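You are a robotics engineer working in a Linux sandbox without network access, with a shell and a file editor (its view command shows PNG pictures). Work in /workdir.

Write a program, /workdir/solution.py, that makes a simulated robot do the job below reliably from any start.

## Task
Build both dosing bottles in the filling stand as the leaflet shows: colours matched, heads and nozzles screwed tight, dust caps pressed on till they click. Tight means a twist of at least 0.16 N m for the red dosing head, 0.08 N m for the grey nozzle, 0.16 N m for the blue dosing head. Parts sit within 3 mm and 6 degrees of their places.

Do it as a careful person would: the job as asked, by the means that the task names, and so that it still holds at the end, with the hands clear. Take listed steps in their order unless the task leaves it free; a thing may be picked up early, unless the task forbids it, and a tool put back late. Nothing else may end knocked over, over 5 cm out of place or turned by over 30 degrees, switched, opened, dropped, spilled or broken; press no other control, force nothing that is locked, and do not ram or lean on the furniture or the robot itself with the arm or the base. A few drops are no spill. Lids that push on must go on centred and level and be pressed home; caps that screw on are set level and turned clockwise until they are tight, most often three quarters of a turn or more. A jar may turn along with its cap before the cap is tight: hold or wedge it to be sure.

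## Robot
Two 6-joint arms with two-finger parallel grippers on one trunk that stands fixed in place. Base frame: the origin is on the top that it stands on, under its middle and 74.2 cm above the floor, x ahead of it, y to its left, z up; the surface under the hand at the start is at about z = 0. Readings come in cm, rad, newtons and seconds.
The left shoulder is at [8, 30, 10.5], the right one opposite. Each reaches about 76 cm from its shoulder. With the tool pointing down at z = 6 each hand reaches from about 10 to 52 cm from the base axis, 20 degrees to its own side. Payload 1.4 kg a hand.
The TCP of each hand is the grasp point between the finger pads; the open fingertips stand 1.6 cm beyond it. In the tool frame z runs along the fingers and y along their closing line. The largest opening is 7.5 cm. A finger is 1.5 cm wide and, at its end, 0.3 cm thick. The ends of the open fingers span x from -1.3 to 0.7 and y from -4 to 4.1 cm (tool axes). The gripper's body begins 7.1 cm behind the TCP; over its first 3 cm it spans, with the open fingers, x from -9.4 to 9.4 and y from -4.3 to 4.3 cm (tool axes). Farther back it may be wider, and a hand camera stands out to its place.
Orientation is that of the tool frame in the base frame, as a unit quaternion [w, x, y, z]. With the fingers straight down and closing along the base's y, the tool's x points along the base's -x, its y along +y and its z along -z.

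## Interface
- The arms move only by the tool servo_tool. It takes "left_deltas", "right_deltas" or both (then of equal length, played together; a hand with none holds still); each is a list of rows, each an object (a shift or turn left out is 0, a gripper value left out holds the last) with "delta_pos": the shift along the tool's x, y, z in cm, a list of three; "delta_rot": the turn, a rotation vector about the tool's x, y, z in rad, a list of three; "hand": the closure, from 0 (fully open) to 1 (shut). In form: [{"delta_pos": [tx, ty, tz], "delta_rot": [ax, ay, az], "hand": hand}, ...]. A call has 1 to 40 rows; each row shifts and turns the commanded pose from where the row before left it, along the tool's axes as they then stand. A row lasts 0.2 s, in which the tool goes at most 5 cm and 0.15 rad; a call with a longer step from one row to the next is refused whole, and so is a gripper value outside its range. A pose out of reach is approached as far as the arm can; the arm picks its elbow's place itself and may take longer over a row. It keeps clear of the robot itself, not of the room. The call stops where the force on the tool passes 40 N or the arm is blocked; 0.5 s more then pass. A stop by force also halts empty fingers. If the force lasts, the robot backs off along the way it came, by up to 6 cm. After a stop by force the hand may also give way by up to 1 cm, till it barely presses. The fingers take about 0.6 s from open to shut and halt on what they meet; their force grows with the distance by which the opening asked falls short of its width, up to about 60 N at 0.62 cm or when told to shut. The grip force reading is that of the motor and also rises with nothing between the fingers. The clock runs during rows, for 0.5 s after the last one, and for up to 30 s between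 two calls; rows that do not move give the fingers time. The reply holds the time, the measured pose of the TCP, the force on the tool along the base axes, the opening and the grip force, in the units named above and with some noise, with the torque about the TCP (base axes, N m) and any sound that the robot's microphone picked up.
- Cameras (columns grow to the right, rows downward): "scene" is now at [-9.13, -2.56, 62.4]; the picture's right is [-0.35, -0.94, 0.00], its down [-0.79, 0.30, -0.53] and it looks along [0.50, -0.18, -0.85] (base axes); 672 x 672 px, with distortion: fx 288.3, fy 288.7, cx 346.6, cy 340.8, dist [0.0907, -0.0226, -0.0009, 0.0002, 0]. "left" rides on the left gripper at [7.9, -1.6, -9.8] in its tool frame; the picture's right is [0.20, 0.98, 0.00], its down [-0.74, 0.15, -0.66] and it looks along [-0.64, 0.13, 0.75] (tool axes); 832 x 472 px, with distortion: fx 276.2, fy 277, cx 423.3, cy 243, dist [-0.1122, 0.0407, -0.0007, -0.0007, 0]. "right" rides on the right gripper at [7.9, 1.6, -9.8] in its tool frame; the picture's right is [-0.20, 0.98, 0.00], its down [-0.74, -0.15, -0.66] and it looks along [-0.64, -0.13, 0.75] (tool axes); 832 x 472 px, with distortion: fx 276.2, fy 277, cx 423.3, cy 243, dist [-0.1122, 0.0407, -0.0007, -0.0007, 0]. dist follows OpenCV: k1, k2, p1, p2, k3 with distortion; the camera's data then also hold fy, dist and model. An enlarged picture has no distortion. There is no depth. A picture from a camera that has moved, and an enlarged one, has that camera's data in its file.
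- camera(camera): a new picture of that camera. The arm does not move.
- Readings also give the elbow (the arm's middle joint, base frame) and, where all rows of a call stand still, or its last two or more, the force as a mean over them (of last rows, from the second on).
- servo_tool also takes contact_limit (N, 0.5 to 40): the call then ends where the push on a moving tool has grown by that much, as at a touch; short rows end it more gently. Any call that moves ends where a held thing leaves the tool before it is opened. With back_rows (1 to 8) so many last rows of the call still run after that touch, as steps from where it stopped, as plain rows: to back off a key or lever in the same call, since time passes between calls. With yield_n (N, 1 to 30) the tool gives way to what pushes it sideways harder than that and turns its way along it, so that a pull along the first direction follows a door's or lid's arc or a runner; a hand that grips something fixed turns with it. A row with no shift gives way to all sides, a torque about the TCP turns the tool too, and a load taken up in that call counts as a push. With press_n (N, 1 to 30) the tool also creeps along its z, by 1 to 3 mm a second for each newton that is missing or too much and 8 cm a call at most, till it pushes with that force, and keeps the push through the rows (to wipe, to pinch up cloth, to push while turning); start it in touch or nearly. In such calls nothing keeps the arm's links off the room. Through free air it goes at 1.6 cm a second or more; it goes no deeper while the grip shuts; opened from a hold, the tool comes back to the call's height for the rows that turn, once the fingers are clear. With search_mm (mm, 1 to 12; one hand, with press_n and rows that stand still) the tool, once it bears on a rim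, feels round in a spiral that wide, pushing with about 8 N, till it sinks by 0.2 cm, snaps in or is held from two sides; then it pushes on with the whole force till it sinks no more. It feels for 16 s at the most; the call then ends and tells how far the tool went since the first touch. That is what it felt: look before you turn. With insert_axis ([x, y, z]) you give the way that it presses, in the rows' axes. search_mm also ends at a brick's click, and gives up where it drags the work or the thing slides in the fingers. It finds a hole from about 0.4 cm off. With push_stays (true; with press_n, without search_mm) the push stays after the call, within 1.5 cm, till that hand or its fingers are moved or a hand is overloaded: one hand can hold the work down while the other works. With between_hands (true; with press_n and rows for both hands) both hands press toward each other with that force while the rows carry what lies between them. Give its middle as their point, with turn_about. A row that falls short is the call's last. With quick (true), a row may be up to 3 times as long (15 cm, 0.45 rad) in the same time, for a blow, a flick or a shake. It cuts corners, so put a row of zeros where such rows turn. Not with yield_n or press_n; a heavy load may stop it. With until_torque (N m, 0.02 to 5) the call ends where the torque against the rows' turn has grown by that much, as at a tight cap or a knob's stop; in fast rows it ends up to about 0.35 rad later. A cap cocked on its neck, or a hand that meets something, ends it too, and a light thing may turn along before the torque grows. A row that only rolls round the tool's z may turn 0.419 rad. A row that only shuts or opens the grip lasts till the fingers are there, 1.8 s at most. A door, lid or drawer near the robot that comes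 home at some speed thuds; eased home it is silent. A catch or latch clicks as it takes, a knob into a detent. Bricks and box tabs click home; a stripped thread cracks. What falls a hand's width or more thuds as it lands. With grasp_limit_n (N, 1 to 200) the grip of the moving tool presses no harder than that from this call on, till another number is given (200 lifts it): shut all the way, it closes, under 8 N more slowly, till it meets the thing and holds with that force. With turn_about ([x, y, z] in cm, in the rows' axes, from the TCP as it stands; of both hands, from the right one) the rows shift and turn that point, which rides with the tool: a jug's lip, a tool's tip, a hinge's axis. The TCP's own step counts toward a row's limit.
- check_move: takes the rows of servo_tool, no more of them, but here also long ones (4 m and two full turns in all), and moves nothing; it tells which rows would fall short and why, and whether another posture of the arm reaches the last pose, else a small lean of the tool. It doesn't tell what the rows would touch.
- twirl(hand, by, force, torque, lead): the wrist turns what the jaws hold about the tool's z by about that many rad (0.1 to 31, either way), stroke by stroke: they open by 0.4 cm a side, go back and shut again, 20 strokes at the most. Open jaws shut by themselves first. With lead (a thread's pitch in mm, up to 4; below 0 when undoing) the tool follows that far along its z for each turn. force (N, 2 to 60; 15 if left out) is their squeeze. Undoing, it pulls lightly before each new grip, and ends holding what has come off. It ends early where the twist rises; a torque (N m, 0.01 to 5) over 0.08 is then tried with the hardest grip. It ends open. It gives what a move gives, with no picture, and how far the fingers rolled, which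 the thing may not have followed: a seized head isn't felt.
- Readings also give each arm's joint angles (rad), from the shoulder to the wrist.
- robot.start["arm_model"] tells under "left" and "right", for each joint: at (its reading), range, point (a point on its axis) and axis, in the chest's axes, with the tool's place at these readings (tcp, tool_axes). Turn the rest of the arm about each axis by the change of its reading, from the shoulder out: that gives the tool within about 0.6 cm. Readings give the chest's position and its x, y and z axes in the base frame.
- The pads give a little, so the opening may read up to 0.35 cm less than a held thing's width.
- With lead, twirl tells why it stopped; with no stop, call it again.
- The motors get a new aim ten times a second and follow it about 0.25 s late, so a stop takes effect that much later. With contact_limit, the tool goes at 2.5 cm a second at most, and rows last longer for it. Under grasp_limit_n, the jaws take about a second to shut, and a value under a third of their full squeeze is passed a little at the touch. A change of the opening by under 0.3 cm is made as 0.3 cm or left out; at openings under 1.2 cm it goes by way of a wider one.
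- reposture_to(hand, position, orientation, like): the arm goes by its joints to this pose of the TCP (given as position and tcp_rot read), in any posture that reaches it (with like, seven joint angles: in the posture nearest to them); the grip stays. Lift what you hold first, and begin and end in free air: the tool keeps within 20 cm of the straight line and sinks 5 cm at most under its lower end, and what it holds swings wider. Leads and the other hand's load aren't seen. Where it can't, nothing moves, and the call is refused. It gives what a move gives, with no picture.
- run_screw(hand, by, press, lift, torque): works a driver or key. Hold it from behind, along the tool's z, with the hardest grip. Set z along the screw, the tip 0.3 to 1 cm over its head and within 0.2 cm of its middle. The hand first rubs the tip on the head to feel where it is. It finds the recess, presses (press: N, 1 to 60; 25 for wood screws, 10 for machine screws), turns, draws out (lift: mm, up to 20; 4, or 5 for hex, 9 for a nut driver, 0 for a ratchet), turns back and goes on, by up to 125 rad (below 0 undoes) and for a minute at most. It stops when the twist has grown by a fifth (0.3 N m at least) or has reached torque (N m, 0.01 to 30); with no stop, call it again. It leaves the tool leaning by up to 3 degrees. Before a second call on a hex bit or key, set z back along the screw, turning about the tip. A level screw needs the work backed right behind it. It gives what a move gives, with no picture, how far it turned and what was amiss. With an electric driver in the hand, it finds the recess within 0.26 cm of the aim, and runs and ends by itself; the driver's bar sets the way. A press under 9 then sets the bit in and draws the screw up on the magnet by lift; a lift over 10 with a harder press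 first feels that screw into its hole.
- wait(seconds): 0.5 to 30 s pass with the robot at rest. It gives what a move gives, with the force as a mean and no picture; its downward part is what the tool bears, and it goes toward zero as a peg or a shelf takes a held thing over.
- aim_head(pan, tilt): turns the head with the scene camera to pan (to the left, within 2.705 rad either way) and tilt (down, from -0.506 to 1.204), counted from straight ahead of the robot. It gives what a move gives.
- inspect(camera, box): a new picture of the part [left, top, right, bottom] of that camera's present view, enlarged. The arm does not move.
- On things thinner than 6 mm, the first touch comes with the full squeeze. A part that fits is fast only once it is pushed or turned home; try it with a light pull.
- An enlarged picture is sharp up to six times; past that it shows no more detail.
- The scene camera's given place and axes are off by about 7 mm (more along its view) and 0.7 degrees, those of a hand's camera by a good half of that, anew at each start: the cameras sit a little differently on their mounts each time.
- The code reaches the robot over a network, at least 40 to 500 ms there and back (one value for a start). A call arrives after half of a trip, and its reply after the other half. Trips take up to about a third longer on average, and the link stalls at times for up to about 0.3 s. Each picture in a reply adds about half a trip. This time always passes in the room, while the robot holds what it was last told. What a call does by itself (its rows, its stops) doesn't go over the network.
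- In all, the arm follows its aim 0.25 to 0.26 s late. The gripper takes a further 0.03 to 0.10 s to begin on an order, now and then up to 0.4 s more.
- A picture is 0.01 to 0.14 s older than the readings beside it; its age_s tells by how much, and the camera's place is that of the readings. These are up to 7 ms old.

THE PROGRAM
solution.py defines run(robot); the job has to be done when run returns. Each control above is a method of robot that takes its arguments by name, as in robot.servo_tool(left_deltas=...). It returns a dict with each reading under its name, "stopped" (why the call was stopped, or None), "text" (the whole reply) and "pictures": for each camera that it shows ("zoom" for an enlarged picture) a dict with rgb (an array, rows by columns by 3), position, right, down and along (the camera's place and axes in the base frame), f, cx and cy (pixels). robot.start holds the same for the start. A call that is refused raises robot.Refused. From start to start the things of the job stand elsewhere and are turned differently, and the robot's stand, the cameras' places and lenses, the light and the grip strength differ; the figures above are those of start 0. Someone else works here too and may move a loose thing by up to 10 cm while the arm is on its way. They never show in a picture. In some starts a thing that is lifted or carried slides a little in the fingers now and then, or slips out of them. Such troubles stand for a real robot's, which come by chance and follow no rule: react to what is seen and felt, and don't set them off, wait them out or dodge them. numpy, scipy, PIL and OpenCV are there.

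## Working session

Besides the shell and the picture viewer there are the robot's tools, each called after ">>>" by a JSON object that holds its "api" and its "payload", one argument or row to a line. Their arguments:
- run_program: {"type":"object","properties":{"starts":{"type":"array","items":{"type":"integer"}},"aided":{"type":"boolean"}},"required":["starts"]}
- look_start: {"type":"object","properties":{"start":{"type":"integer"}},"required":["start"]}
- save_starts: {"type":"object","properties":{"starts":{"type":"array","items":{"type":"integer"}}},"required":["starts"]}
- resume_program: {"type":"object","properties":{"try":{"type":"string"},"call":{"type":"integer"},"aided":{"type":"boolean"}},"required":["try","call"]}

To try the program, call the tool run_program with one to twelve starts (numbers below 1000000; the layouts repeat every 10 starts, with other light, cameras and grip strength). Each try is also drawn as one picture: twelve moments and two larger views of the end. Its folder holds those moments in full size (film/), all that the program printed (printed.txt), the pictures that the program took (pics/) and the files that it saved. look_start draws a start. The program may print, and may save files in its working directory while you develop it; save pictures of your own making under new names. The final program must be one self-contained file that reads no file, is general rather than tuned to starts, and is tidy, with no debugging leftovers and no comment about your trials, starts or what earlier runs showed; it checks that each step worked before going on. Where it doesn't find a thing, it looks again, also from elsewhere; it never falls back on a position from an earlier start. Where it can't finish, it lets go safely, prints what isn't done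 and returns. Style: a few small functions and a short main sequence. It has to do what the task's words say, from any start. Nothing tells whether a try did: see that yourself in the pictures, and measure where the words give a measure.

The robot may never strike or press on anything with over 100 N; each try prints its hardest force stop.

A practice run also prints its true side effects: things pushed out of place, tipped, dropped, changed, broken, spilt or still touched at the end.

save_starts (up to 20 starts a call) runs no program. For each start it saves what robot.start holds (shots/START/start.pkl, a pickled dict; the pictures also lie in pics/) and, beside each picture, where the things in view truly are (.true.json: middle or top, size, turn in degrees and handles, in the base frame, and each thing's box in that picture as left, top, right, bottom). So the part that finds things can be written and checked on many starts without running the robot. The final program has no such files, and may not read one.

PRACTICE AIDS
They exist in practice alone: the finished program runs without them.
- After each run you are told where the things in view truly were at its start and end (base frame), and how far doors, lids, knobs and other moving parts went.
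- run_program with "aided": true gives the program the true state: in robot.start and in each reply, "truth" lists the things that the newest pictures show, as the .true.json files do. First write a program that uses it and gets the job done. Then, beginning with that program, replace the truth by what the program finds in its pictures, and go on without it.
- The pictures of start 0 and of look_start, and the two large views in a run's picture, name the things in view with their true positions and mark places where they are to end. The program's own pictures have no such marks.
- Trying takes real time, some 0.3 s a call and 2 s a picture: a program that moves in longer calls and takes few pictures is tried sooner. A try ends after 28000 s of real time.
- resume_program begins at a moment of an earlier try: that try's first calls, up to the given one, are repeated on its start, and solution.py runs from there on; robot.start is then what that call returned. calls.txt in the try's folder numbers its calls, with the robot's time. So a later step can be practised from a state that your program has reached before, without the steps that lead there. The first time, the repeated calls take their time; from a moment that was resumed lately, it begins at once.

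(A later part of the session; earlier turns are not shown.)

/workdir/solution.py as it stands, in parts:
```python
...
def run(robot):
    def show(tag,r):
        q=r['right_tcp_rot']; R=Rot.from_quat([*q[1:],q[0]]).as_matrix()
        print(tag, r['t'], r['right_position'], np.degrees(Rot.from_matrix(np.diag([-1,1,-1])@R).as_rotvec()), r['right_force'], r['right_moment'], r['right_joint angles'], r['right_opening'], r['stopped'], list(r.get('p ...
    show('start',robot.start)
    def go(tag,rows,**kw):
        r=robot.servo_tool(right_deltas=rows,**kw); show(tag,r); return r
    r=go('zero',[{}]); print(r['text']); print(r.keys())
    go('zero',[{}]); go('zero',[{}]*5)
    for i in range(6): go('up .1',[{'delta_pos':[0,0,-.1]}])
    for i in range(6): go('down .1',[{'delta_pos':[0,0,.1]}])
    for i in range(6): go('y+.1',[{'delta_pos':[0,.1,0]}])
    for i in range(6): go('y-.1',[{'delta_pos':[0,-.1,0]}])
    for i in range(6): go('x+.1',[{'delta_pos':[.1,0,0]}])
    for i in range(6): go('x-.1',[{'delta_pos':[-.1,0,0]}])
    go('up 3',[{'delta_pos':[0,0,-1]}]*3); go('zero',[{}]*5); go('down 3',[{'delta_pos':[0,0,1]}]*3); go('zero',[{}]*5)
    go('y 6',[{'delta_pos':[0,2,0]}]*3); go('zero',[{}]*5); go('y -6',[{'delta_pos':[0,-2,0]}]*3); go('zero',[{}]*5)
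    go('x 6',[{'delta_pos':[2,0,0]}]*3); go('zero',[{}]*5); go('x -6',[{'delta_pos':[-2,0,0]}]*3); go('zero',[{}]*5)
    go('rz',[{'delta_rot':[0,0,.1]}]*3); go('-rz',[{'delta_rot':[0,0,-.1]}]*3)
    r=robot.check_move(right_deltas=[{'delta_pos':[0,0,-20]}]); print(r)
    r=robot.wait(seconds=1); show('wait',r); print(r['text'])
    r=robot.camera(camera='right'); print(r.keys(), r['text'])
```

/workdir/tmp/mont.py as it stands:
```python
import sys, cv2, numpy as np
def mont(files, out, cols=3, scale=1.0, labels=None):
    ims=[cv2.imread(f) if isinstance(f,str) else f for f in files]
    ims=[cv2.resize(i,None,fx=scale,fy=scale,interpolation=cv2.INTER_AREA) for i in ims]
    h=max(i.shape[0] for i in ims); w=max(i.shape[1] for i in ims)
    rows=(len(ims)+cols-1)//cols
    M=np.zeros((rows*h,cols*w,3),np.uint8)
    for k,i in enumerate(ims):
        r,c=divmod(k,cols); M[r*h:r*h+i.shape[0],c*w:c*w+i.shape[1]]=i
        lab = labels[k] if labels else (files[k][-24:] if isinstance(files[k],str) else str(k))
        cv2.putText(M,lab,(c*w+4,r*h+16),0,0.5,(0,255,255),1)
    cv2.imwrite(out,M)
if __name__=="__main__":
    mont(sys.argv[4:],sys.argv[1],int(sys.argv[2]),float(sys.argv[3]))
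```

>>> {"api": "run_program", "payload": {
  "starts": [3]
}}

```text
start 3: the program ran to its end; ended at 55 s after 56 calls; force stops 0; side effects: none; picture: runs/003_start3/film.png
truly, at the start (base frame, cm): filling stand middle [21.6, -38.4, 1.4], turned -122.0 degrees; iron oxide bottle middle [21.0, -2.6, 5.0], turned -84.0 degrees; pin guide middle [15.6, -15.2, 1.5], turned -84.0 degrees; dosing pin middle [21.8, -8.6, 3.0], turned -84.0 degrees; hanger collar middle [14.5, -3.3, 0.8], turned -84.0 degrees; cobalt oxide bottle middle [19.0, -75.0, 5.0], turned -103.0 degrees; pin guide middle [15.2, -61.8, 1.5], turned -103.0 degrees; dosing pin middle [20.5, -69.2, 3.0], turned -103.0 degrees; hanger collar middle [12.6, -73.5, 0.8], turned -103.0 degrees; red dosing head middle [22.8, -20.6, 3.1], turned 96.0 degrees; grey nozzle middle [16.2, -21.2, 1.7], turned 96.0 degrees; red dust cap middle [15.0, -9.3, 2.5], turned 96.0 degrees; blue dosing head middle [23.0, -57.4, 3.1], turned 77.0 degrees; grey nozzle middle [16.5, -55.9, 1.7], turned 77.0 degrees; blue dust cap middle [13.9, -67.7, 2.5], turned 77.0 degrees; dosing bottle leaflet middle [44.6, -28.7, 13.3], turned -90.0 degrees
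truly, at the end (base frame, cm): filling stand middle [21.6, -38.4, 1.4], turned -122.0 degrees; iron oxide bottle middle [21.0, -2.6, 5.0], turned -84.0 degrees; pin guide middle [15.6, -15.2, 1.5], turned -84.0 degrees; dosing pin middle [21.8, -8.6, 3.0], turned -84.0 degrees; hanger collar middle [14.5, -3.3, 0.8], turned -84.0 degrees; cobalt oxide bottle middle [19.0, -75.0, 5.0], turned -103.0 degrees; pin guide middle [15.2, -61.8, 1.5], turned -103.0 degrees; dosing pin middle [20.5, -69.2, 3.0], turned -103.0 degrees; hanger collar middle [12.6, -73.5, 0.8], turned -103.0 degrees; red dosing head middle [22.8, -20.6, 3.1], turned 96.0 degrees; grey nozzle middle [16.2, -21.2, 1.7], turned 96.0 degrees; red dust cap middle [15.0, -9.3, 2.5], turned 96.0 degrees; blue dosing head middle [23.0, -57.4, 3.1], turned 77.0 degrees; grey nozzle middle [16.5, -55.9, 1.7], turned 77.0 degrees; blue dust cap middle [13.9, -67.7, 2.5], turned 77.0 degrees; dosing bottle leaflet middle [44.6, -28.7, 13.3], turned -90.0 degrees
 0.087, 0.0, 1.74, 1.335, 1.555, 0.04] 7.49 None []
zero 44.5 [30.61, -29.3, 12.47] [-0.802  1.26   0.573] [1.1, 0.7, 0.6] [0.04, 0.01, -0.04] [0.014, 0.087, 0.0, 1.74, 1.335, 1.555, 0.023] 7.49 None []
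x 6 45.7 [25.26, -29.3, 12.59] [-0.917  0.     0.344] [0.7, 1.2, 0.4] [-0.03, -0.05, -0.01] [0.017, -0.134, 0.0, 1.948, 1.328, 1.555, 0.024] 7.49 None []
zero 47.3 [25.22, -29.3, 12.56] [-0.917  0.115  0.344] [1.5, -0.1, 0.2] [0.0, 0.01, -0.02] [0.017, -0.136, 0.0, 1.95, 1.328, 1.555, 0.024] 7.49 None []
x -6 48.5 [29.82, -29.31, 12.23] [-0.802  1.604  0.458] [-1.1, -0.1, -0.5] [-0.02, 0.03, -0.01] [0.014, 0.065, 0.0, 1.775, 1.33, 1.555, 0.023] 7.49 None []
zero 50.2 [29.84, -29.32, 12.24] [-0.802  1.604  0.458] [-1.4, 1.2, -1.0] [0.02, 0.01, 0.01] [0.014, 0.065, 0.0, 1.775, 1.33, 1.555, 0.023] 7.49 None []
rz 51.5 [30.0, -29.3, 12.28] [-0.575  1.609 15.514] [-1.5, 0.3, -0.5] [0.0, -0.01, 0.03] [-0.026, 0.065, 0.0, 1.775, 1.33, 1.555, 0.244] 7.49 None []
-rz 52.7 [29.94, -29.49, 12.25] [-0.802  1.604  2.52 ] [-1.1, -0.2, -0.6] [0.04, 0.01, -0.01] [0.002, 0.068, 0.0, 1.772, 1.33, 1.555, 0.045] 7.49 None []
{'stopped': None, 'text': 'right hand would fall short: row 1 (row 1: joint 4 at its end (1 is at the shoulder); short by 14.9 cm and 0.0 rad; no clear posture reaches the last pose from here)', 'right hand would fall short': 'row 1 (row 1: joint 4 at its end (1 is at the shoulder); short by 14.9 cm and 0.0 rad; no clear posture reaches the last pose from here)', 'pictures': {}}
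wait 54.5 [29.95, -29.59, 12.26] [-0.802  1.604  1.26 ] [-1.5, -0.5, -1.1] [0.0, 0.03, -0.01] [0.003, 0.068, 0.0, 1.77, 1.33, 1.555, 0.024] 7.49 None []
t: 54.5
left_position: [39.71, 29.3, 11.6]
left_tcp_rot: [-0.004, -0.004, 1.0, -0.007]
left_force: [0.5, 0.0, 0.4]
left_mean force: [0.09, 0.02, 0.03]
left_moment: [0.02, 0.01, 0.0]
left_opening: 7.49
left_finger_force: 0.1
left_joint angles: [0.012, 0.435, 0.0, 1.33, 1.386, 1.557, 0.019]
left_elbow: [19.09, 29.79, 34.39]
right_position: [29.95, -29.59, 12.26]
right_tcp_rot: [-0.014, 0.011, 1.0, 0.007]
right_force: [-1.5, -0.5, -1.1]
right_mean force: [-2.02, -0.3, -0.81]
right_moment: [0.0, 0.03, -0.01]
right_opening: 7.49
right_finger_force: 0.1
right_joint angles: [0.003, 0.068, 0.0, 1.77, 1.33, 1.555, 0.024]
right_elbow: [9.79, -30.02, 36.8]
chest position: [0.01, -0.01, 10.5]
chest axes: [[1.0, 0.0, 0.0], [0.0, 1.0, 0.0], [0.0, 0.0, 1.0]]
head pan, tilt: [-0.602, 0.93]
dict_keys(['stopped', 'text', 'taken', 'pictures']) taken
```

```bash
cd /workdir; cat runs/*_start3/printed.txt | cut -c1-420
```

```text
start 0.0 [30.6, -29.37, 12.4] [-0.802  0.688  0.229] [0.2, -0.2, -0.3] [-0.03, 0.0, 0.0] [0.012, 0.079, 0.0, 1.749, 1.325, 1.557, 0.016] 7.49 None ['scene', 'right', 'left']
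zero 0.8 [30.6, -29.35, 12.4] [-0.917  0.688  0.229] [0.0, 0.3, 1.1] [0.03, 0.03, 0.0] [0.014, 0.079, 0.0, 1.749, 1.325, 1.555, 0.016] 7.49 None []
t: 0.8
left_position: [39.71, 29.28, 11.6]
left_tcp_rot: [-0.004, -0.004, 1.0, -0.007]
left_force: [-0.2, 0.2, -0.2]
left_mean force: [-0.06, 0.05, 0.05]
left_moment: [-0.01, 0.04, -0.01]
left_opening: 7.49
left_finger_force: 0.0
left_joint angles: [0.012, 0.435, 0.0, 1.33, 1.384, 1.557, 0.019]
left_elbow: [19.09, 29.79, 34.39]
right_position: [30.6, -29.35, 12.4]
right_tcp_rot: [-0.006, 0.002, 1.0, 0.008]
right_force: [0.0, 0.3, 1.1]
right_mean force: [-0.33, 0.2, -0.3]
right_moment: [0.03, 0.03, 0.0]
right_opening: 7.49
right_finger_force: 0.0
right_joint angles: [0.014, 0.079, 0.0, 1.749, 1.325, 1.555, 0.016]
right_elbow: [10.1, -29.9, 36.81]
right joints allow a turn about the tool's z of: [2.094, -2.094]
chest position: [0.01, -0.01, 10.5]
chest axes: [[1.0, 0.0, 0.0], [0.0, 1.0, 0.0], [0.0, 0.0, 1.0]]
head pan, tilt: [-0.602, 0.93]
dict_keys(['stopped', 'text', 't', 'left_position', 'left_tcp_rot', 'left_force', 'left_mean force', 'left_moment', 'left_opening', 'left_finger_force', 'left_joint angles', 'left_elbow', 'right_position', 'right_tcp_rot', 'right_force', 'right_mean force', 'right_moment', 'right_opening', 'right_finger_force', 'right_joint angles', 'right_elbow', "right joints allow a turn about the tool's z of", 'chest position', '
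zero 1.6 [30.6, -29.35, 12.4] [-0.917  0.688  0.229] [-0.2, -0.3, -0.9] [-0.01, -0.01, -0.01] [0.014, 0.079, 0.0, 1.749, 1.325, 1.555, 0.016] 7.49 None []
zero 3.3 [30.6, -29.35, 12.4] [-0.917  0.688  0.229] [-0.2, -0.4, 0.1] [-0.03, -0.03, 0.0] [0.014, 0.079, 0.0, 1.749, 1.325, 1.555, 0.016] 7.49 None []
up .1 4.1 [30.6, -29.34, 12.4] [-0.917  0.688  0.229] [-0.8, -0.1, -0.7] [0.03, 0.0, -0.01] [0.014, 0.079, 0.0, 1.749, 1.325, 1.555, 0.017] 7.49 None []
up .1 4.9 [30.58, -29.37, 12.41] [-0.917  0.688  0.229] [0.5, -0.3, 0.0] [-0.01, -0.03, 0.02] [0.012, 0.079, 0.0, 1.749, 1.326, 1.555, 0.016] 7.49 None []
up .1 5.7 [30.57, -29.35, 12.42] [-0.917  0.802  0.229] [0.6, 0.0, -0.7] [-0.01, 0.0, 0.03] [0.014, 0.079, 0.0, 1.749, 1.326, 1.555, 0.016] 7.49 None []
up .1 6.6 [30.56, -29.36, 12.43] [-0.917  0.802  0.229] [-0.7, 1.0, -1.9] [0.02, -0.05, -0.03] [0.012, 0.079, 0.0, 1.749, 1.328, 1.555, 0.016] 7.49 None []
up .1 7.4 [30.49, -29.36, 12.44] [-0.917  1.031  0.229] [-1.4, 0.9, -1.6] [-0.02, 0.0, -0.02] [0.012, 0.079, 0.0, 1.749, 1.332, 1.555, 0.016] 7.49 None []
up .1 8.2 [30.45, -29.37, 12.45] [-0.917  1.146  0.229] [-0.8, -0.5, -1.2] [-0.02, -0.03, 0.01] [0.012, 0.079, 0.0, 1.747, 1.333, 1.555, 0.016] 7.49 None []
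down .1 9.1 [30.46, -29.33, 12.46] [-0.917  1.146  0.229] [-1.1, -0.1, -1.2] [0.0, -0.02, 0.0] [0.014, 0.079, 0.0, 1.747, 1.333, 1.555, 0.016] 7.49 None []
down .1 9.9 [30.48, -29.35, 12.46] [-0.917  1.031  0.229] [-0.4, -0.1, -0.4] [0.0, -0.02, -0.02] [0.012, 0.079, 0.0, 1.747, 1.332, 1.555, 0.016] 7.49 None []
down .1 10.7 [30.5, -29.36, 12.45] [-0.917  1.031  0.229] [-0.9, -0.2, -1.1] [0.02, 0.01, 0.03] [0.012, 0.079, 0.0, 1.747, 1.332, 1.555, 0.016] 7.49 None []
down .1 11.6 [30.5, -29.36, 12.46] [-0.917  1.031  0.229] [-0.5, -0.3, -0.3] [0.01, 0.01, 0.0] [0.012, 0.079, 0.0, 1.747, 1.332, 1.555, 0.016] 7.49 None []
down .1 12.4 [30.51, -29.37, 12.46] [-0.917  0.917  0.229] [-0.4, 0.0, 0.5] [0.01, 0.0, 0.03] [0.012, 0.079, 0.0, 1.747, 1.332, 1.555, 0.016] 7.49 None []
down .1 13.3 [30.53, -29.35, 12.45] [-0.917  0.917  0.229] [0.2, 0.4, 0.5] [0.0, 0.0, -0.04] [0.012, 0.079, 0.0, 1.747, 1.33, 1.555, 0.016] 7.49 None []
y+.1 14.1 [30.52, -29.29, 12.47] [-0.917  0.917  0.115] [0.7, 0.4, -1.0] [0.0, 0.0, 0.01] [0.016, 0.079, 0.0, 1.747, 1.33, 1.555, 0.017] 7.49 None []
y+.1 14.9 [30.53, -29.26, 12.47] [-0.917  0.917  0.   ] [-0.1, 0.1, 1.4] [-0.01, 0.04, 0.01] [0.016, 0.079, 0.0, 1.747, 1.33, 1.555, 0.017] 7.49 None []
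y+.1 15.7 [30.52, -29.26, 12.47] [-0.917  0.917  0.   ] [0.4, -1.1, -0.4] [-0.01, 0.0, 0.01] [0.016, 0.079, 0.0, 1.747, 1.33, 1.555, 0.017] 7.49 None []
y+.1 16.6 [30.54, -29.21, 12.49] [-0.917  0.917  0.   ] [-0.9, -0.4, 0.4] [0.06, 0.01, 0.03] [0.017, 0.079, 0.0, 1.747, 1.33, 1.555, 0.019] 7.49 None []
y+.1 17.4 [30.53, -29.09, 12.46] [-0.917  0.917  0.   ] [-0.6, -0.9, 0.9] [0.03, 0.05, 0.02] [0.023, 0.08, 0.0, 1.747, 1.33, 1.555, 0.023] 7.49 None []
y+.1 18.2 [30.53, -29.05, 12.46] [-0.917  0.917  0.   ] [0.1, -0.2, 0.7] [-0.03, 0.01, 0.06] [0.024, 0.079, 0.0, 1.747, 1.33, 1.555, 0.024] 7.49 None []
y-.1 19.0 [30.52, -29.04, 12.45] [-0.917  0.917  0.   ] [0.2, -0.7, 0.0] [0.02, -0.02, 0.0] [0.024, 0.079, 0.0, 1.747, 1.33, 1.555, 0.024] 7.49 None []
y-.1 19.9 [30.52, -29.06, 12.45] [-0.917  0.917  0.115] [-0.3, 0.0, 0.3] [-0.01, 0.01, -0.01] [0.023, 0.079, 0.0, 1.747, 1.33, 1.555, 0.024] 7.49 None []
y-.1 20.7 [30.52, -29.06, 12.45] [-0.917  0.917  0.115] [-0.2, 0.6, 0.4] [0.01, -0.01, -0.03] [0.023, 0.08, 0.0, 1.747, 1.33, 1.555, 0.024] 7.49 None []
y-.1 21.5 [30.52, -29.12, 12.45] [-0.917  0.917  0.229] [0.0, -0.2, 0.4] [-0.01, 0.0, -0.02] [0.021, 0.079, 0.0, 1.747, 1.33, 1.555, 0.024] 7.49 None []
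y-.1 22.3 [30.53, -29.15, 12.46] [-0.917  0.917  0.344] [0.3, 0.1, -0.4] [-0.02, -0.02, 0.02] [0.019, 0.079, 0.0, 1.747, 1.33, 1.555, 0.024] 7.49 None []
y-.1 23.1 [30.53, -29.17, 12.45] [-0.917  0.917  0.344] [-0.4, -0.2, -0.1] [0.02, 0.0, 0.01] [0.019, 0.079, 0.0, 1.747, 1.33, 1.555, 0.024] 7.49 None []
x+.1 24.0 [30.53, -29.18, 12.45] [-0.917  0.917  0.344] [0.8, 0.6, 0.2] [0.01, 0.02, 0.0] [0.019, 0.079, 0.0, 1.749, 1.33, 1.555, 0.024] 7.49 None []
x+.1 24.8 [30.52, -29.18, 12.45] [-0.917  0.917  0.344] [0.4, 0.7, 0.5] [0.01, 0.02, -0.01] [0.019, 0.079, 0.0, 1.749, 1.33, 1.555, 0.024] 7.49 None []
x+.1 25.6 [30.51, -29.17, 12.45] [-0.917  0.917  0.344] [1.5, 1.2, 0.6] [-0.02, 0.02, 0.01] [0.019, 0.079, 0.0, 1.749, 1.33, 1.555, 0.024] 7.49 None []
x+.1 26.4 [30.51, -29.18, 12.44] [-0.917  0.917  0.344] [0.7, 1.0, 0.1] [0.0, 0.02, -0.02] [0.019, 0.079, 0.0, 1.749, 1.33, 1.555, 0.024] 7.49 None []
x+.1 27.3 [30.34, -29.2, 12.33] [-0.802  1.26   0.344] [1.9, 0.8, 0.9] [-0.01, 0.0, -0.02] [0.017, 0.079, 0.0, 1.756, 1.33, 1.555, 0.024] 7.49 None []
x+.1 28.1 [30.32, -29.2, 12.32] [-0.802  1.26   0.344] [2.3, -0.2, 0.8] [0.04, 0.01, 0.0] [0.017, 0.077, 0.0, 1.756, 1.33, 1.555, 0.023] 7.49 None []
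x-.1 28.9 [30.32, -29.21, 12.32] [-0.802  1.26   0.344] [1.2, 1.1, -0.7] [0.01, 0.03, -0.02] [0.017, 0.079, 0.0, 1.756, 1.33, 1.555, 0.023] 7.49 None []
x-.1 29.8 [30.31, -29.21, 12.32] [-0.802  1.26   0.344] [2.0, 0.2, 0.7] [-0.01, 0.04, -0.01] [0.017, 0.077, 0.0, 1.758, 1.33, 1.555, 0.023] 7.49 None []
x-.1 30.6 [30.31, -29.22, 12.32] [-0.802  1.26   0.344] [0.2, 0.7, -0.2] [0.0, 0.02, -0.06] [0.017, 0.079, 0.0, 1.758, 1.33, 1.555, 0.023] 7.49 None []
x-.1 31.4 [30.32, -29.22, 12.32] [-0.802  1.26   0.344] [0.4, 0.4, -0.4] [0.01, 0.02, -0.02] [0.017, 0.079, 0.0, 1.756, 1.33, 1.555, 0.023] 7.49 None []
x-.1 32.2 [30.32, -29.23, 12.32] [-0.802  1.26   0.344] [-0.7, 1.3, -0.7] [0.03, 0.02, -0.02] [0.017, 0.079, 0.0, 1.756, 1.33, 1.555, 0.023] 7.49 None []
x-.1 33.1 [30.32, -29.23, 12.33] [-0.802  1.26   0.458] [-0.7, 0.8, 0.3] [-0.01, 0.04, -0.01] [0.017, 0.079, 0.0, 1.756, 1.33, 1.555, 0.023] 7.49 None []
up 3 34.3 [30.71, -29.25, 14.97] [-0.917  0.344  0.458] [-1.6, 0.3, -0.5] [-0.02, -0.02, -0.02] [0.017, 0.079, 0.0, 1.646, 1.421, 1.555, 0.023] 7.49 None []
zero 35.9 [30.45, -29.26, 15.05] [-0.802  0.917  0.458] [-1.7, 1.0, -1.0] [0.0, -0.05, -0.02] [0.016, 0.079, 0.0, 1.646, 1.433, 1.555, 0.023] 7.49 None []
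down 3 37.1 [30.47, -29.25, 12.92] [-0.802  1.031  0.458] [-0.1, -0.3, 0.8] [0.03, 0.03, -0.03] [0.016, 0.079, 0.0, 1.731, 1.349, 1.555, 0.023] 7.49 None []
zero 38.8 [30.69, -29.25, 12.85] [-0.917  0.458  0.458] [1.0, 0.4, 1.2] [0.02, 0.03, -0.02] [0.016, 0.079, 0.0, 1.731, 1.34, 1.555, 0.023] 7.49 None []
y 6 40.0 [30.12, -23.72, 12.7] [-0.917  0.917 -1.031] [-0.6, -0.7, -0.9] [-0.03, -0.01, 0.02] [0.208, 0.087, 0.0, 1.728, 1.337, 1.553, 0.19] 7.49 None []
zero 41.6 [30.14, -23.64, 12.66] [-0.917  1.031 -0.115] [-2.2, 0.0, -0.7] [-0.02, 0.0, 0.04] [0.209, 0.091, 0.0, 1.728, 1.337, 1.553, 0.208] 7.49 None []
y -6 42.8 [30.64, -29.2, 12.46] [-0.802  1.26   1.49 ] [2.0, 0.1, 1.1] [0.05, 0.0, -0.06] [0.014, 0.087, 0.0, 1.74, 1.335, 1.555, 0.04] 7.49 None []
zero 44.5 [30.61, -29.3, 12.47] [-0.802  1.26   0.573] [1.1, 0.7, 0.6] [0.04, 0.01, -0.04] [0.014, 0.087, 0.0, 1.74, 1.335, 1.555, 0.023] 7.49 None []
x 6 45.7 [25.26, -29.3, 12.59] [-0.917  0.     0.344] [0.7, 1.2, 0.4] [-0.03, -0.05, -0.01] [0.017, -0.134, 0.0, 1.948, 1.328, 1.555, 0.024] 7.49 None []
zero 47.3 [25.22, -29.3, 12.56] [-0.917  0.115  0.344] [1.5, -0.1, 0.2] [0.0, 0.01, -0.02] [0.017, -0.136, 0.0, 1.95, 1.328, 1.555, 0.024] 7.49 None []
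x -6 48.5 [29.82, -29.31, 12.23] [-0.802  1.604  0.458] [-1.1, -0.1, -0.5] [-0.02, 0.03, -0.01] [0.014, 0.065, 0.0, 1.775, 1.33, 1.555, 0.023] 7.49 None []
zero 50.2 [29.84, -29.32, 12.24] [-0.802  1.604  0.458] [-1.4, 1.2, -1.0] [0.02, 0.01, 0.01] [0.014, 0.065, 0.0, 1.775, 1.33, 1.555, 0.023] 7.49 None []
rz 51.5 [30.0, -29.3, 12.28] [-0.575  1.609 15.514] [-1.5, 0.3, -0.5] [0.0, -0.01, 0.03] [-0.026, 0.065, 0.0, 1.775, 1.33, 1.555, 0.244] 7.49 None []
-rz 52.7 [29.94, -29.49, 12.25] [-0.802  1.604  2.52 ] [-1.1, -0.2, -0.6] [0.04, 0.01, -0.01] [0.002, 0.068, 0.0, 1.772, 1.33, 1.555, 0.045] 7.49 None []
{'stopped': None, 'text': 'right hand would fall short: row 1 (row 1: joint 4 at its end (1 is at the shoulder); short by 14.9 cm and 0.0 rad; no clear posture reaches the last pose from here)', 'right hand would fall short': 'row 1 (row 1: joint 4 at its end (1 is at the shoulder); short by 14.9 cm and 0.0 rad; no clear posture reaches the last pose from here)', 'pictures': {}}
wait 54.5 [29.95, -29.59, 12.26] [-0.802  1.604  1.26 ] [-1.5, -0.5, -1.1] [0.0, 0.03, -0.01] [0.003, 0.068, 0.0, 1.77, 1.33, 1.555, 0.024] 7.49 None []
t: 54.5
left_position: [39.71, 29.3, 11.6]
left_tcp_rot: [-0.004, -0.004, 1.0, -0.007]
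left_force: [0.5, 0.0, 0.4]
left_mean force: [0.09, 0.02, 0.03]
left_moment: [0.02, 0.01, 0.0]
left_opening: 7.49
left_finger_force: 0.1
left_joint angles: [0.012, 0.435, 0.0, 1.33, 1.386, 1.557, 0.019]
left_elbow: [19.09, 29.79, 34.39]
right_position: [29.95, -29.59, 12.26]
right_tcp_rot: [-0.014, 0.011, 1.0, 0.007]
right_force: [-1.5, -0.5, -1.1]
right_mean force: [-2.02, -0.3, -0.81]
right_moment: [0.0, 0.03, -0.01]
right_opening: 7.49
right_finger_force: 0.1
right_joint angles: [0.003, 0.068, 0.0, 1.77, 1.33, 1.555, 0.024]
right_elbow: [9.79, -30.02, 36.8]
chest position: [0.01, -0.01, 10.5]
chest axes: [[1.0, 0.0, 0.0], [0.0, 1.0, 0.0], [0.0, 0.0, 1.0]]
head pan, tilt: [-0.602, 0.93]
dict_keys(['stopped', 'text', 'taken', 'pictures']) taken
```

```bash
cd /workdir; mkdir -p dev
cat > dev/lib0.py <<'EOF'
import numpy as np, pickle, cv2
from scipy.spatial.transform import Rotation as Rot
np.set_printoptions(precision=3, suppress=True, linewidth=200)
UP=np.array([0,0,1.])
def rot(v): return Rot.from_rotvec(v).as_matrix()
def rvec(R): return Rot.from_matrix(R).as_rotvec()
def unit(v): return v/np.linalg.norm(v)
def wrap(a): return (a+np.pi)%(2*np.pi)-np.pi
def tool(yaw=0,lean=0): return rot([0,0,yaw])@rot([0,np.pi-lean,0])
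def quat(R):
    q=Rot.from_matrix(R).as_quat(); return [float(q[3]),*map(float,q[:3])]
L1,L2,A2,L3,SH=26.405,25.225,np.arctan2(6.005,24.5),7.41,2.0
WT=np.array([-4.39,0,-16.63])
LO=np.array([-2.583,-1.536,0.035,-1.536,-1.536,-2.059]); HI=np.array([2.583,2.059,3.054,1.536,1.536,2.059])
def fk(q,y0):
    R=rot([0,0,q[0]]); p=np.array([6,y0,10.5])+R@[SH,0,0]
    R=R@rot([0,q[1],0]); p=p+R@[0,0,L1]
    R=R@rot([0,q[2]-np.pi/2,0]); p=p+R@[L2*np.cos(A2),0,L2*np.sin(A2)]
    R=R@rot([0,q[3]-np.pi/2,0]); p=p+R@[0,0,-L3]
    R=R@rot([-q[4],0,0])@rot([0,0,-q[5]])@np.diag([-1.,1,-1])
    return p-R@WT,R
def ik(p,R,y0):
    w=p+R@WT-[6,y0,10.5]; q1=np.arctan2(w[1],w[0]); B=rot([0,0,-q1]); w=B@w; z=B@R[:,2]
    pitch=np.arctan2(-z[0],-z[2]); q5=-np.arcsin(z[1])
    j=w+L3*np.array([np.sin(pitch),0,np.cos(pitch)])-[SH,0,0]; d=np.hypot(j[0],j[2])
    c=(L1**2+L2**2-d*d)/(2*L1*L2)
    if abs(c)>1: return None
    q2=np.arctan2(j[0],j[2])-np.arccos((L1**2+d*d-L2**2)/(2*L1*d)); q3=np.pi-np.arccos(c)+A2
    q4=pitch-q2-q3+np.pi
    M=(rot([0,pitch,0])@rot([-q5,0,0])).T@B@R@np.diag([-1.,1,-1])
    return np.array([q1,q2,q3,q4,q5,-np.arctan2(M[1,0],M[0,0])])
def margin(q): return -1 if q is None else min((q-LO).min(),(HI-q).min())
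class Arm:
    def __init__(s,robot,side):
        s.robot,s.side=robot,side; s.y0=30 if side=='left' else -30
        s.read(robot.start); s.cp,s.cR=s.p.copy(),s.R.copy()
    def read(s,r):
        s.r=r; g=lambda k:r[s.side+'_'+k]
        s.p=np.array(g('position')); q=g('tcp_rot'); s.R=Rot.from_quat([*q[1:],q[0]]).as_matrix()
        s.opening=g('opening'); s.force=np.array(g('force')); s.q=ik(s.p,s.R,s.y0); return r
    def rows(s,poses,hand=None):
        out=[]
        for p,R in poses:
            row={'delta_pos':(s.cR.T@(p-s.cp)).tolist(),'delta_rot':rvec(s.cR.T@R).tolist()}
            if hand is not None: row['hand']=float(hand)
            out.append(row); s.cp,s.cR=np.array(p,float),R
        return out
    def play(s,poses,hand=None,**kw):
        for i in range(0,len(poses),40):
            r=s.read(s.robot.servo_tool(**{s.side+'_deltas':s.rows(poses[i:i+40],hand)},**kw))
            if r['stopped']: print('STOPPED',r['stopped']); break
        return r
    def line(s,p,R,step=2.5,turn=0.12,frm=None):
        p0,R0=frm or (s.cp,s.cR); p=np.array(p,float); v=rvec(R@R0.T)
        n=int(max(np.linalg.norm(p-p0)/step,np.linalg.norm(v)/turn))+1
        return [(p0+(p-p0)*k/n,rot(v*k/n)@R0) for k in range(1,n+1)]
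    def go(s,p,R=None,hand=None,step=2.5,rest=2,**kw):
        L=s.line(p,s.cR if R is None else R,step); return s.play(L+[L[-1]]*rest,hand,**kw)
    def goq(s,q,hand=None,rest=2,step=.07):
        q0=ik(s.cp,s.cR,s.y0); n=int(max(np.abs(q-q0).max(),np.linalg.norm(rvec(fk(q,s.y0)[1]@s.cR.T))*.7)/step)+1
        L=[fk(q0+(q-q0)*k/n,s.y0) for k in range(1,n+1)]; return s.play(L+[L[-1]]*rest,hand)
    def absolute(s,p,R):
        r=s.read(s.robot.reposture_to(hand=s.side,position=list(map(float,p)),orientation=quat(R))); s.cp,s.cR=np.array(p,float),R; return r
    def radial(s,p): return np.arctan2(p[1]-s.y0,p[0]-6)
    def pic(s): return s.robot.camera(camera=s.side)['pictures'][s.side]
def project(pic,P):
    P=np.atleast_2d(P)-pic['position']; x,y,z=P@pic['right'],P@pic['down'],P@pic['along']; x,y=x/z,y/z
    if 'dist' in pic:
        k1,k2,p1,p2,k3=pic['dist']; r2=x*x+y*y; g=1+k1*r2+k2*r2**2+k3*r2**3
        x,y=x*g+2*p1*x*y+p2*(r2+2*x*x),y*g+p1*(r2+2*y*y)+2*p2*x*y
    return np.c_[pic['cx']+pic['f']*x,pic['cy']+pic.get('fy',pic['f'])*y]
def zoom(robot,cam,pic,P,half):
    u,v=project(pic,P)[0]; H,W=pic['rgb'].shape[:2]; hw=half*W/H
    u=np.clip(u,hw,W-hw); v=np.clip(v,half,H-half)
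    return robot.inspect(camera=cam,box=[int(u-hw),int(v-half),int(u+hw),int(v+half)])['pictures']['zoom']
def truth(r,name,near=None):
    c=[t for t in r['truth'] if t['name']==name]
    if near is not None: c.sort(key=lambda t:np.linalg.norm(np.array(t['centre'][:2])-near[:2]))
    return c[0] if c else None
EOF
cat > dev/mk.sh <<'EOF'
#!/bin/sh
cd /workdir; cat "$@" > solution.py; python3 -m py_compile solution.py
EOF
chmod +x dev/mk.sh
cat > tmp/t.py <<'EOF'
exec(open('dev/lib0.py').read())
for s in (0,1,3,5):
    st=pickle.load(open(f'shots/{s}/start.pkl','rb'))
    for side,y0 in (('left',30),('right',-30)):
        q=st[side+'_tcp_rot']; R=Rot.from_quat([*q[1:],q[0]]).as_matrix(); p=np.array(st[side+'_position'])
        q=ik(p,R,y0); print(side,q,st['arm_model'][side]['at'],fk(q,y0)[0]-p, rvec(fk(q,y0)[1]@R.T))
EOF
python3 tmp/t.py
cat > dev/e1.py <<'EOF'
def run(robot):
    a=Arm(robot,'right'); T=robot.start['truth']
    print([ (t['name'],t['centre']) for t in T])
    a.absolute(np.array([26,-26,15.]),tool(0,0)); print(a.p,a.q)
    parts=[('red dosing head',(22.8,-20.6,3.1),5.8),('grey nozzle',(16.2,-21.2,1.7),5.8),('pin guide',(15.6,-15.2,1.5),4.6),('dosing pin',(21.8,-8.6,3.0),5.6),('red dust cap',(15.0,-9.3,2.5),5.6),('hanger collar',(14.5,-3.3,.8),4.6),('iron oxide bottle',(21.0,-2.6,5.0),9.6),('stand',(21.6,-38.4,1.4),3)]
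    log=[]
    for name,c,top in parts:
        c=np.array(c); yaw=a.radial(c); d=np.array([np.cos(yaw),np.sin(yaw),0])
        for lean,dz,back in ((0,4,0),(0.45,3.5,1.0)):
            if lean and np.hypot(c[0]-6,c[1]+30)<20: lean=.2; back=-2
            p=np.array([c[0],c[1],top+dz])-back*d; R=tool(yaw,lean)
            a.go([a.cp[0],a.cp[1],14.]); a.go([p[0],p[1],14.],R); r=a.go(p,R)
            pic=a.pic(); z=zoom(robot,'right',pic,c,130 if name in('stand','iron oxide bottle') else 75)
            print(name,lean,p,a.p,a.q,r['stopped'])
EOF
dev/mk.sh dev/lib0.py dev/e1.py
```

```text
left [-0.011  0.438  1.324  1.385  0.012 -0.015] [0.01152, 0.43808, 0.0, 1.32383, 1.38544, 1.55928, 0.01449] [-0.  0. -0.] [-0.  0. -0.]
right [-1.373  0.284  1.506  1.348  0.003 -1.351] [-1.37305, 0.28466, 0.0, 1.50535, 1.34809, 1.57272, -1.35019] [ 0.  0. -0.] [-0. -0. -0.]
left [-0.011  0.077  1.716  1.363  0.018 -0.017] [0.01169, 0.07679, 0.0, 1.71601, 1.36223, 1.55369, 0.01676] [-0.  0. -0.] [ 0. -0. -0.]
right [ 0.01   0.451  1.285  1.421 -0.012  0.018] [0.00995, 0.45117, 0.0, 1.28578, 1.42, 1.55858, 0.01868] [ 0.  0. -0.] [ 0.  0. -0.]
left [-0.011  0.434  1.332  1.383  0.014 -0.019] [0.01134, 0.43529, 0.0, 1.33029, 1.38509, 1.55666, 0.01885] [ 0.  0. -0.] [-0.  0. -0.]
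right [ 0.013  0.078  1.751  1.325 -0.014  0.017] [0.01257, 0.07924, 0.0, 1.74969, 1.32505, 1.55596, 0.01658] [0. 0. 0.] [0. 0. 0.]
left [-0.009  0.439  1.339  1.374  0.01  -0.014] [0.00873, 0.4393, 0.0, 1.33762, 1.3741, 1.56067, 0.01484] [ 0. -0. -0.] [-0.  0. -0.]
right [-1.383  0.03   1.832  1.289  0.002 -1.359] [-1.38248, 0.03037, 0.0, 1.83102, 1.2898, 1.57289, -1.35979] [0. 0. 0.] [-0. -0.  0.]
```

>>> {"api": "run_program", "payload": {
  "starts": [3],
  "aided": true
}}

```text
start 3: the program ran to its end; ended at 84 s after 81 calls; force stops 0; side effects: none; picture: runs/004_start3/film.png
truly, at the start (base frame, cm): filling stand middle [21.6, -38.4, 1.4], turned -122.0 degrees; iron oxide bottle middle [21.0, -2.6, 5.0], turned -84.0 degrees; pin guide middle [15.6, -15.2, 1.5], turned -84.0 degrees; dosing pin middle [21.8, -8.6, 3.0], turned -84.0 degrees; hanger collar middle [14.5, -3.3, 0.8], turned -84.0 degrees; cobalt oxide bottle middle [19.0, -75.0, 5.0], turned -103.0 degrees; pin guide middle [15.2, -61.8, 1.5], turned -103.0 degrees; dosing pin middle [20.5, -69.2, 3.0], turned -103.0 degrees; hanger collar middle [12.6, -73.5, 0.8], turned -103.0 degrees; red dosing head middle [22.8, -20.6, 3.1], turned 96.0 degrees; grey nozzle middle [16.2, -21.2, 1.7], turned 96.0 degrees; red dust cap middle [15.0, -9.3, 2.5], turned 96.0 degrees; blue dosing head middle [23.0, -57.4, 3.1], turned 77.0 degrees; grey nozzle middle [16.5, -55.9, 1.7], turned 77.0 degrees; blue dust cap middle [13.9, -67.7, 2.5], turned 77.0 degrees; dosing bottle leaflet middle [44.6, -28.7, 13.3], turned -90.0 degrees
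truly, at the end (base frame, cm): filling stand middle [21.6, -38.4, 1.4], turned -122.0 degrees; iron oxide bottle middle [21.0, -2.6, 5.0], turned -84.0 degrees; pin guide middle [15.6, -15.2, 1.5], turned -84.0 degrees; dosing pin middle [21.8, -8.6, 3.0], turned -84.0 degrees; hanger collar middle [14.5, -3.3, 0.8], turned -84.0 degrees; cobalt oxide bottle middle [19.0, -75.0, 5.0], turned -103.0 degrees; pin guide middle [15.2, -61.8, 1.5], turned -103.0 degrees; dosing pin middle [20.5, -69.2, 3.0], turned -103.0 degrees; hanger collar middle [12.6, -73.5, 0.8], turned -103.0 degrees; red dosing head middle [22.8, -20.6, 3.1], turned 96.0 degrees; grey nozzle middle [16.2, -21.2, 1.7], turned 96.0 degrees; red dust cap middle [15.0, -9.3, 2.5], turned 96.0 degrees; blue dosing head middle [23.0, -57.4, 3.1], turned 77.0 degrees; grey nozzle middle [16.5, -55.9, 1.7], turned 77.0 degrees; blue dust cap middle [13.9, -67.7, 2.5], turned 77.0 degrees; towel middle [32.5, 18.2, 1.7], its own corners [[28.6, 10.9, 0.1], [24.9, 20.5, 0.1], [29.6, 32.8, 0.1], [45.9, 15.1, 0.1]], 34% lying open
[('filling stand', [21.6, -38.4, 1.4]), ('iron oxide bottle', [21.0, -2.6, 5.0]), ('pin guide', [15.6, -15.2, 1.5]), ('dosing pin', [21.8, -8.6, 3.0]), ('hanger collar', [14.5, -3.3, 0.8]), ('cobalt oxide bottle', [19.0, -75.0, 5.0]), ('pin guide', [15.2, -61.8, 1.5]), ('dosing pin', [20.5, -69.2, 3.0]), ('hanger collar', [12.6, -73.5, 0.8]), ('red dosing head', [22.8, -20.6, 3.1]), ('grey nozzle', [16.2, -21.2, 1.7]), ('red dust cap', [15.0, -9.3, 2.5]), ('blue dosing head', [23.0, -57.4, 3.1]), ('grey nozzle', [16.5, -55.9, 1.7]), ('blue dust cap', [13.9, -67.7, 2.5]), ('dosing bottle leaflet', [44.6, -28.7, 13.3])]
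[ 27.   -25.82  15.32] [ 0.159 -0.084  1.788  1.401 -0.013  0.133]
red dosing head 0 [ 22.8 -20.6   9.8] [ 22.69 -20.5    9.94] [ 0.506 -0.119  2.042  1.233 -0.01   0.011] None
red dosing head 0.2 [ 24.545 -19.623   9.3  ] [ 24.47 -19.48   9.56] [ 0.507 -0.237  2.134  1.051 -0.011  0.009] None
grey nozzle 0 [ 16.2 -21.2   9.8] [ 16.35 -21.14  10.16] [ 0.703 -0.347  2.205  1.292 -0.007 -0.012] None
grey nozzle 0.2 [ 17.714 -19.894   9.3  ] [ 17.53 -19.93   9.55] [ 0.707 -0.476  2.286  1.143 -0.013 -0.009] None
pin guide 0 [ 15.6 -15.2   8.6] [ 15.63 -15.2    9.13] [ 0.989 -0.198  2.136  1.195 -0.004  0.004] None
pin guide 0.2 [ 16.688 -13.522   8.1  ] [ 16.64 -13.42   8.53] [ 0.992 -0.296  2.218  1.025 -0.009  0.004] None
dosing pin 0 [21.8 -8.6  9.6] [21.58 -8.4  10.27] [ 0.943  0.141  1.762  1.231 -0.003  0.009] None
dosing pin 0.45 [21.206 -9.404  9.1  ] [21.03 -9.18  9.38] [ 0.935 -0.298  2.219  0.777 -0.013  0.012] None
red dust cap 0 [15.  -9.3  9.6] [15.19 -9.25 10.23] [ 1.157 -0.013  1.926  1.214  0.004  0.002] None
red dust cap 0.45 [ 14.601 -10.217   9.1  ] [ 14.49 -10.12   9.29] [ 1.16  -0.463  2.322  0.845 -0.011 -0.003] None
hanger collar 0 [14.5 -3.3  8.6] [14.86 -3.43  9.38] [1.253 0.191 1.738 1.199 0.008 0.006] None
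hanger collar 0.45 [14.197 -4.253  8.1  ] [14.23 -4.21  8.48] [ 1.256 -0.246  2.221  0.712 -0.008  0.004] None
iron oxide bottle 0 [21.  -2.6 13.6] [20.82 -2.7  13.9 ] [1.076 0.311 1.407 1.413 0.006 0.004] None
iron oxide bottle 0.45 [20.52  -3.477 13.1  ] [20.46 -3.4  13.01] [ 1.07  -0.114  1.927  0.897 -0.003  0.006] None
stand 0 [ 21.6 -38.4   7. ] [ 21.94 -38.11   7.6 ] [-0.486 -0.185  2.186  1.126 -0.014  0.009] None
stand 0.2 [ 23.361 -39.348   6.5  ] [ 23.56 -39.27   7.02] [-0.492 -0.287  2.273  0.955 -0.006  0.006] None
```

```bash
cd /workdir; ls runs/004_start3/pics | head -20; cat runs/004_start3/pics/002_zoom.json; P=runs/004_start3/pics; python3 tmp/mont.py tmp/a.png 2 1 $P/00{2,4,6,8}_zoom.png $P/01{0,2,4,6}_zoom.png;  python3 tmp/mont.py tmp/b.png 2 1 $P/018_zoom.png $P/02{0,2,4,6,8}_zoom.png $P/03{0,2}_zoom.png; python3 tmp/mont.py tmp/c.png 2 1 $P/00{1,9}_right.png $P/0{25,29}_right.png
```

```text
000_left.json
000_left.png
000_right.json
000_right.png
000_scene.json
000_scene.png
006_right.json
006_right.png
007_zoom.json
007_zoom.png
011_right.json
011_right.png
012_zoom.json
012_zoom.png
017_right.json
017_right.png
018_zoom.json
018_zoom.png
023_right.json
023_right.pngcat: runs/004_start3/pics/002_zoom.json: No such file or directory
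[ WARN:0@0.009] global loadsave.cpp:275 findDecoder imread_('runs/004_start3/pics/002_zoom.png'): can't open/read file: check file path/integrity
[ WARN:0@0.009] global loadsave.cpp:275 findDecoder imread_('runs/004_start3/pics/004_zoom.png'): can't open/read file: check file path/integrity
[ WARN:0@0.009] global loadsave.cpp:275 findDecoder imread_('runs/004_start3/pics/006_zoom.png'): can't open/read file: check file path/integrity
[ WARN:0@0.009] global loadsave.cpp:275 findDecoder imread_('runs/004_start3/pics/008_zoom.png'): can't open/read file: check file path/integrity
[ WARN:0@0.009] global loadsave.cpp:275 findDecoder imread_('runs/004_start3/pics/010_zoom.png'): can't open/read file: check file path/integrity
[ WARN:0@0.024] global loadsave.cpp:275 findDecoder imread_('runs/004_start3/pics/014_zoom.png'): can't open/read file: check file path/integrity
[ WARN:0@0.024] global loadsave.cpp:275 findDecoder imread_('runs/004_start3/pics/016_zoom.png'): can't open/read file: check file path/integrity
Traceback (most recent call last):
  File "/workdir/tmp/mont.py", line 14, in <module>
    mont(sys.argv[4:],sys.argv[1],int(sys.argv[2]),float(sys.argv[3]))
    ~~~~^^^^^^^^^^^^^^^^^^^^^^^^^^^^^^^^^^^^^^^^^^^^^^^^^^^^^^^^^^^^^^
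  File "/workdir/tmp/mont.py", line 4, in mont
    ims=[cv2.resize(i,None,fx=scale,fy=scale,interpolation=cv2.INTER_AREA) for i in ims]
         ~~~~~~~~~~^^^^^^^^^^^^^^^^^^^^^^^^^^^^^^^^^^^^^^^^^^^^^^^^^^^^^^^
cv2.error: OpenCV(4.12.0) /io/opencv/modules/imgproc/src/resize.cpp:4208: error: (-215:Assertion failed) !ssize.empty() in function 'resize'

[ WARN:0@0.022] global loadsave.cpp:275 findDecoder imread_('runs/004_start3/pics/020_zoom.png'): can't open/read file: check file path/integrity
[ WARN:0@0.022] global loadsave.cpp:275 findDecoder imread_('runs/004_start3/pics/022_zoom.png'): can't open/read file: check file path/integrity
[ WARN:0@0.036] global loadsave.cpp:275 findDecoder imread_('runs/004_start3/pics/026_zoom.png'): can't open/read file: check file path/integrity
[ WARN:0@0.036] global loadsave.cpp:275 findDecoder imread_('runs/004_start3/pics/028_zoom.png'): can't open/read file: check file path/integrity
[ WARN:0@0.050] global loadsave.cpp:275 findDecoder imread_('runs/004_start3/pics/032_zoom.png'): can't open/read file: check file path/integrity
Traceback (most recent call last):
  File "/workdir/tmp/mont.py", line 14, in <module>
    mont(sys.argv[4:],sys.argv[1],int(sys.argv[2]),float(sys.argv[3]))
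    ~~~~^^^^^^^^^^^^^^^^^^^^^^^^^^^^^^^^^^^^^^^^^^^^^^^^^^^^^^^^^^^^^^
  File "/workdir/tmp/mont.py", line 4, in mont
    ims=[cv2.resize(i,None,fx=scale,fy=scale,interpolation=cv2.INTER_AREA) for i in ims]
         ~~~~~~~~~~^^^^^^^^^^^^^^^^^^^^^^^^^^^^^^^^^^^^^^^^^^^^^^^^^^^^^^^
cv2.error: OpenCV(4.12.0) /io/opencv/modules/imgproc/src/resize.cpp:4208: error: (-215:Assertion failed) !ssize.empty() in function 'resize'

[ WARN:0@0.007] global loadsave.cpp:275 findDecoder imread_('runs/004_start3/pics/001_right.png'): can't open/read file: check file path/integrity
[ WARN:0@0.007] global loadsave.cpp:275 findDecoder imread_('runs/004_start3/pics/009_right.png'): can't open/read file: check file path/integrity
[ WARN:0@0.007] global loadsave.cpp:275 findDecoder imread_('runs/004_start3/pics/025_right.png'): can't open/read file: check file path/integrity
Traceback (most recent call last):
  File "/workdir/tmp/mont.py", line 14, in <module>
    mont(sys.argv[4:],sys.argv[1],int(sys.argv[2]),float(sys.argv[3]))
    ~~~~^^^^^^^^^^^^^^^^^^^^^^^^^^^^^^^^^^^^^^^^^^^^^^^^^^^^^^^^^^^^^^
  File "/workdir/tmp/mont.py", line 4, in mont
    ims=[cv2.resize(i,None,fx=scale,fy=scale,interpolation=cv2.INTER_AREA) for i in ims]
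         ~~~~~~~~~~^^^^^^^^^^^^^^^^^^^^^^^^^^^^^^^^^^^^^^^^^^^^^^^^^^^^^^^
cv2.error: OpenCV(4.12.0) /io/opencv/modules/imgproc/src/resize.cpp:4208: error: (-215:Assertion failed) !ssize.empty() in function 'resize'
```

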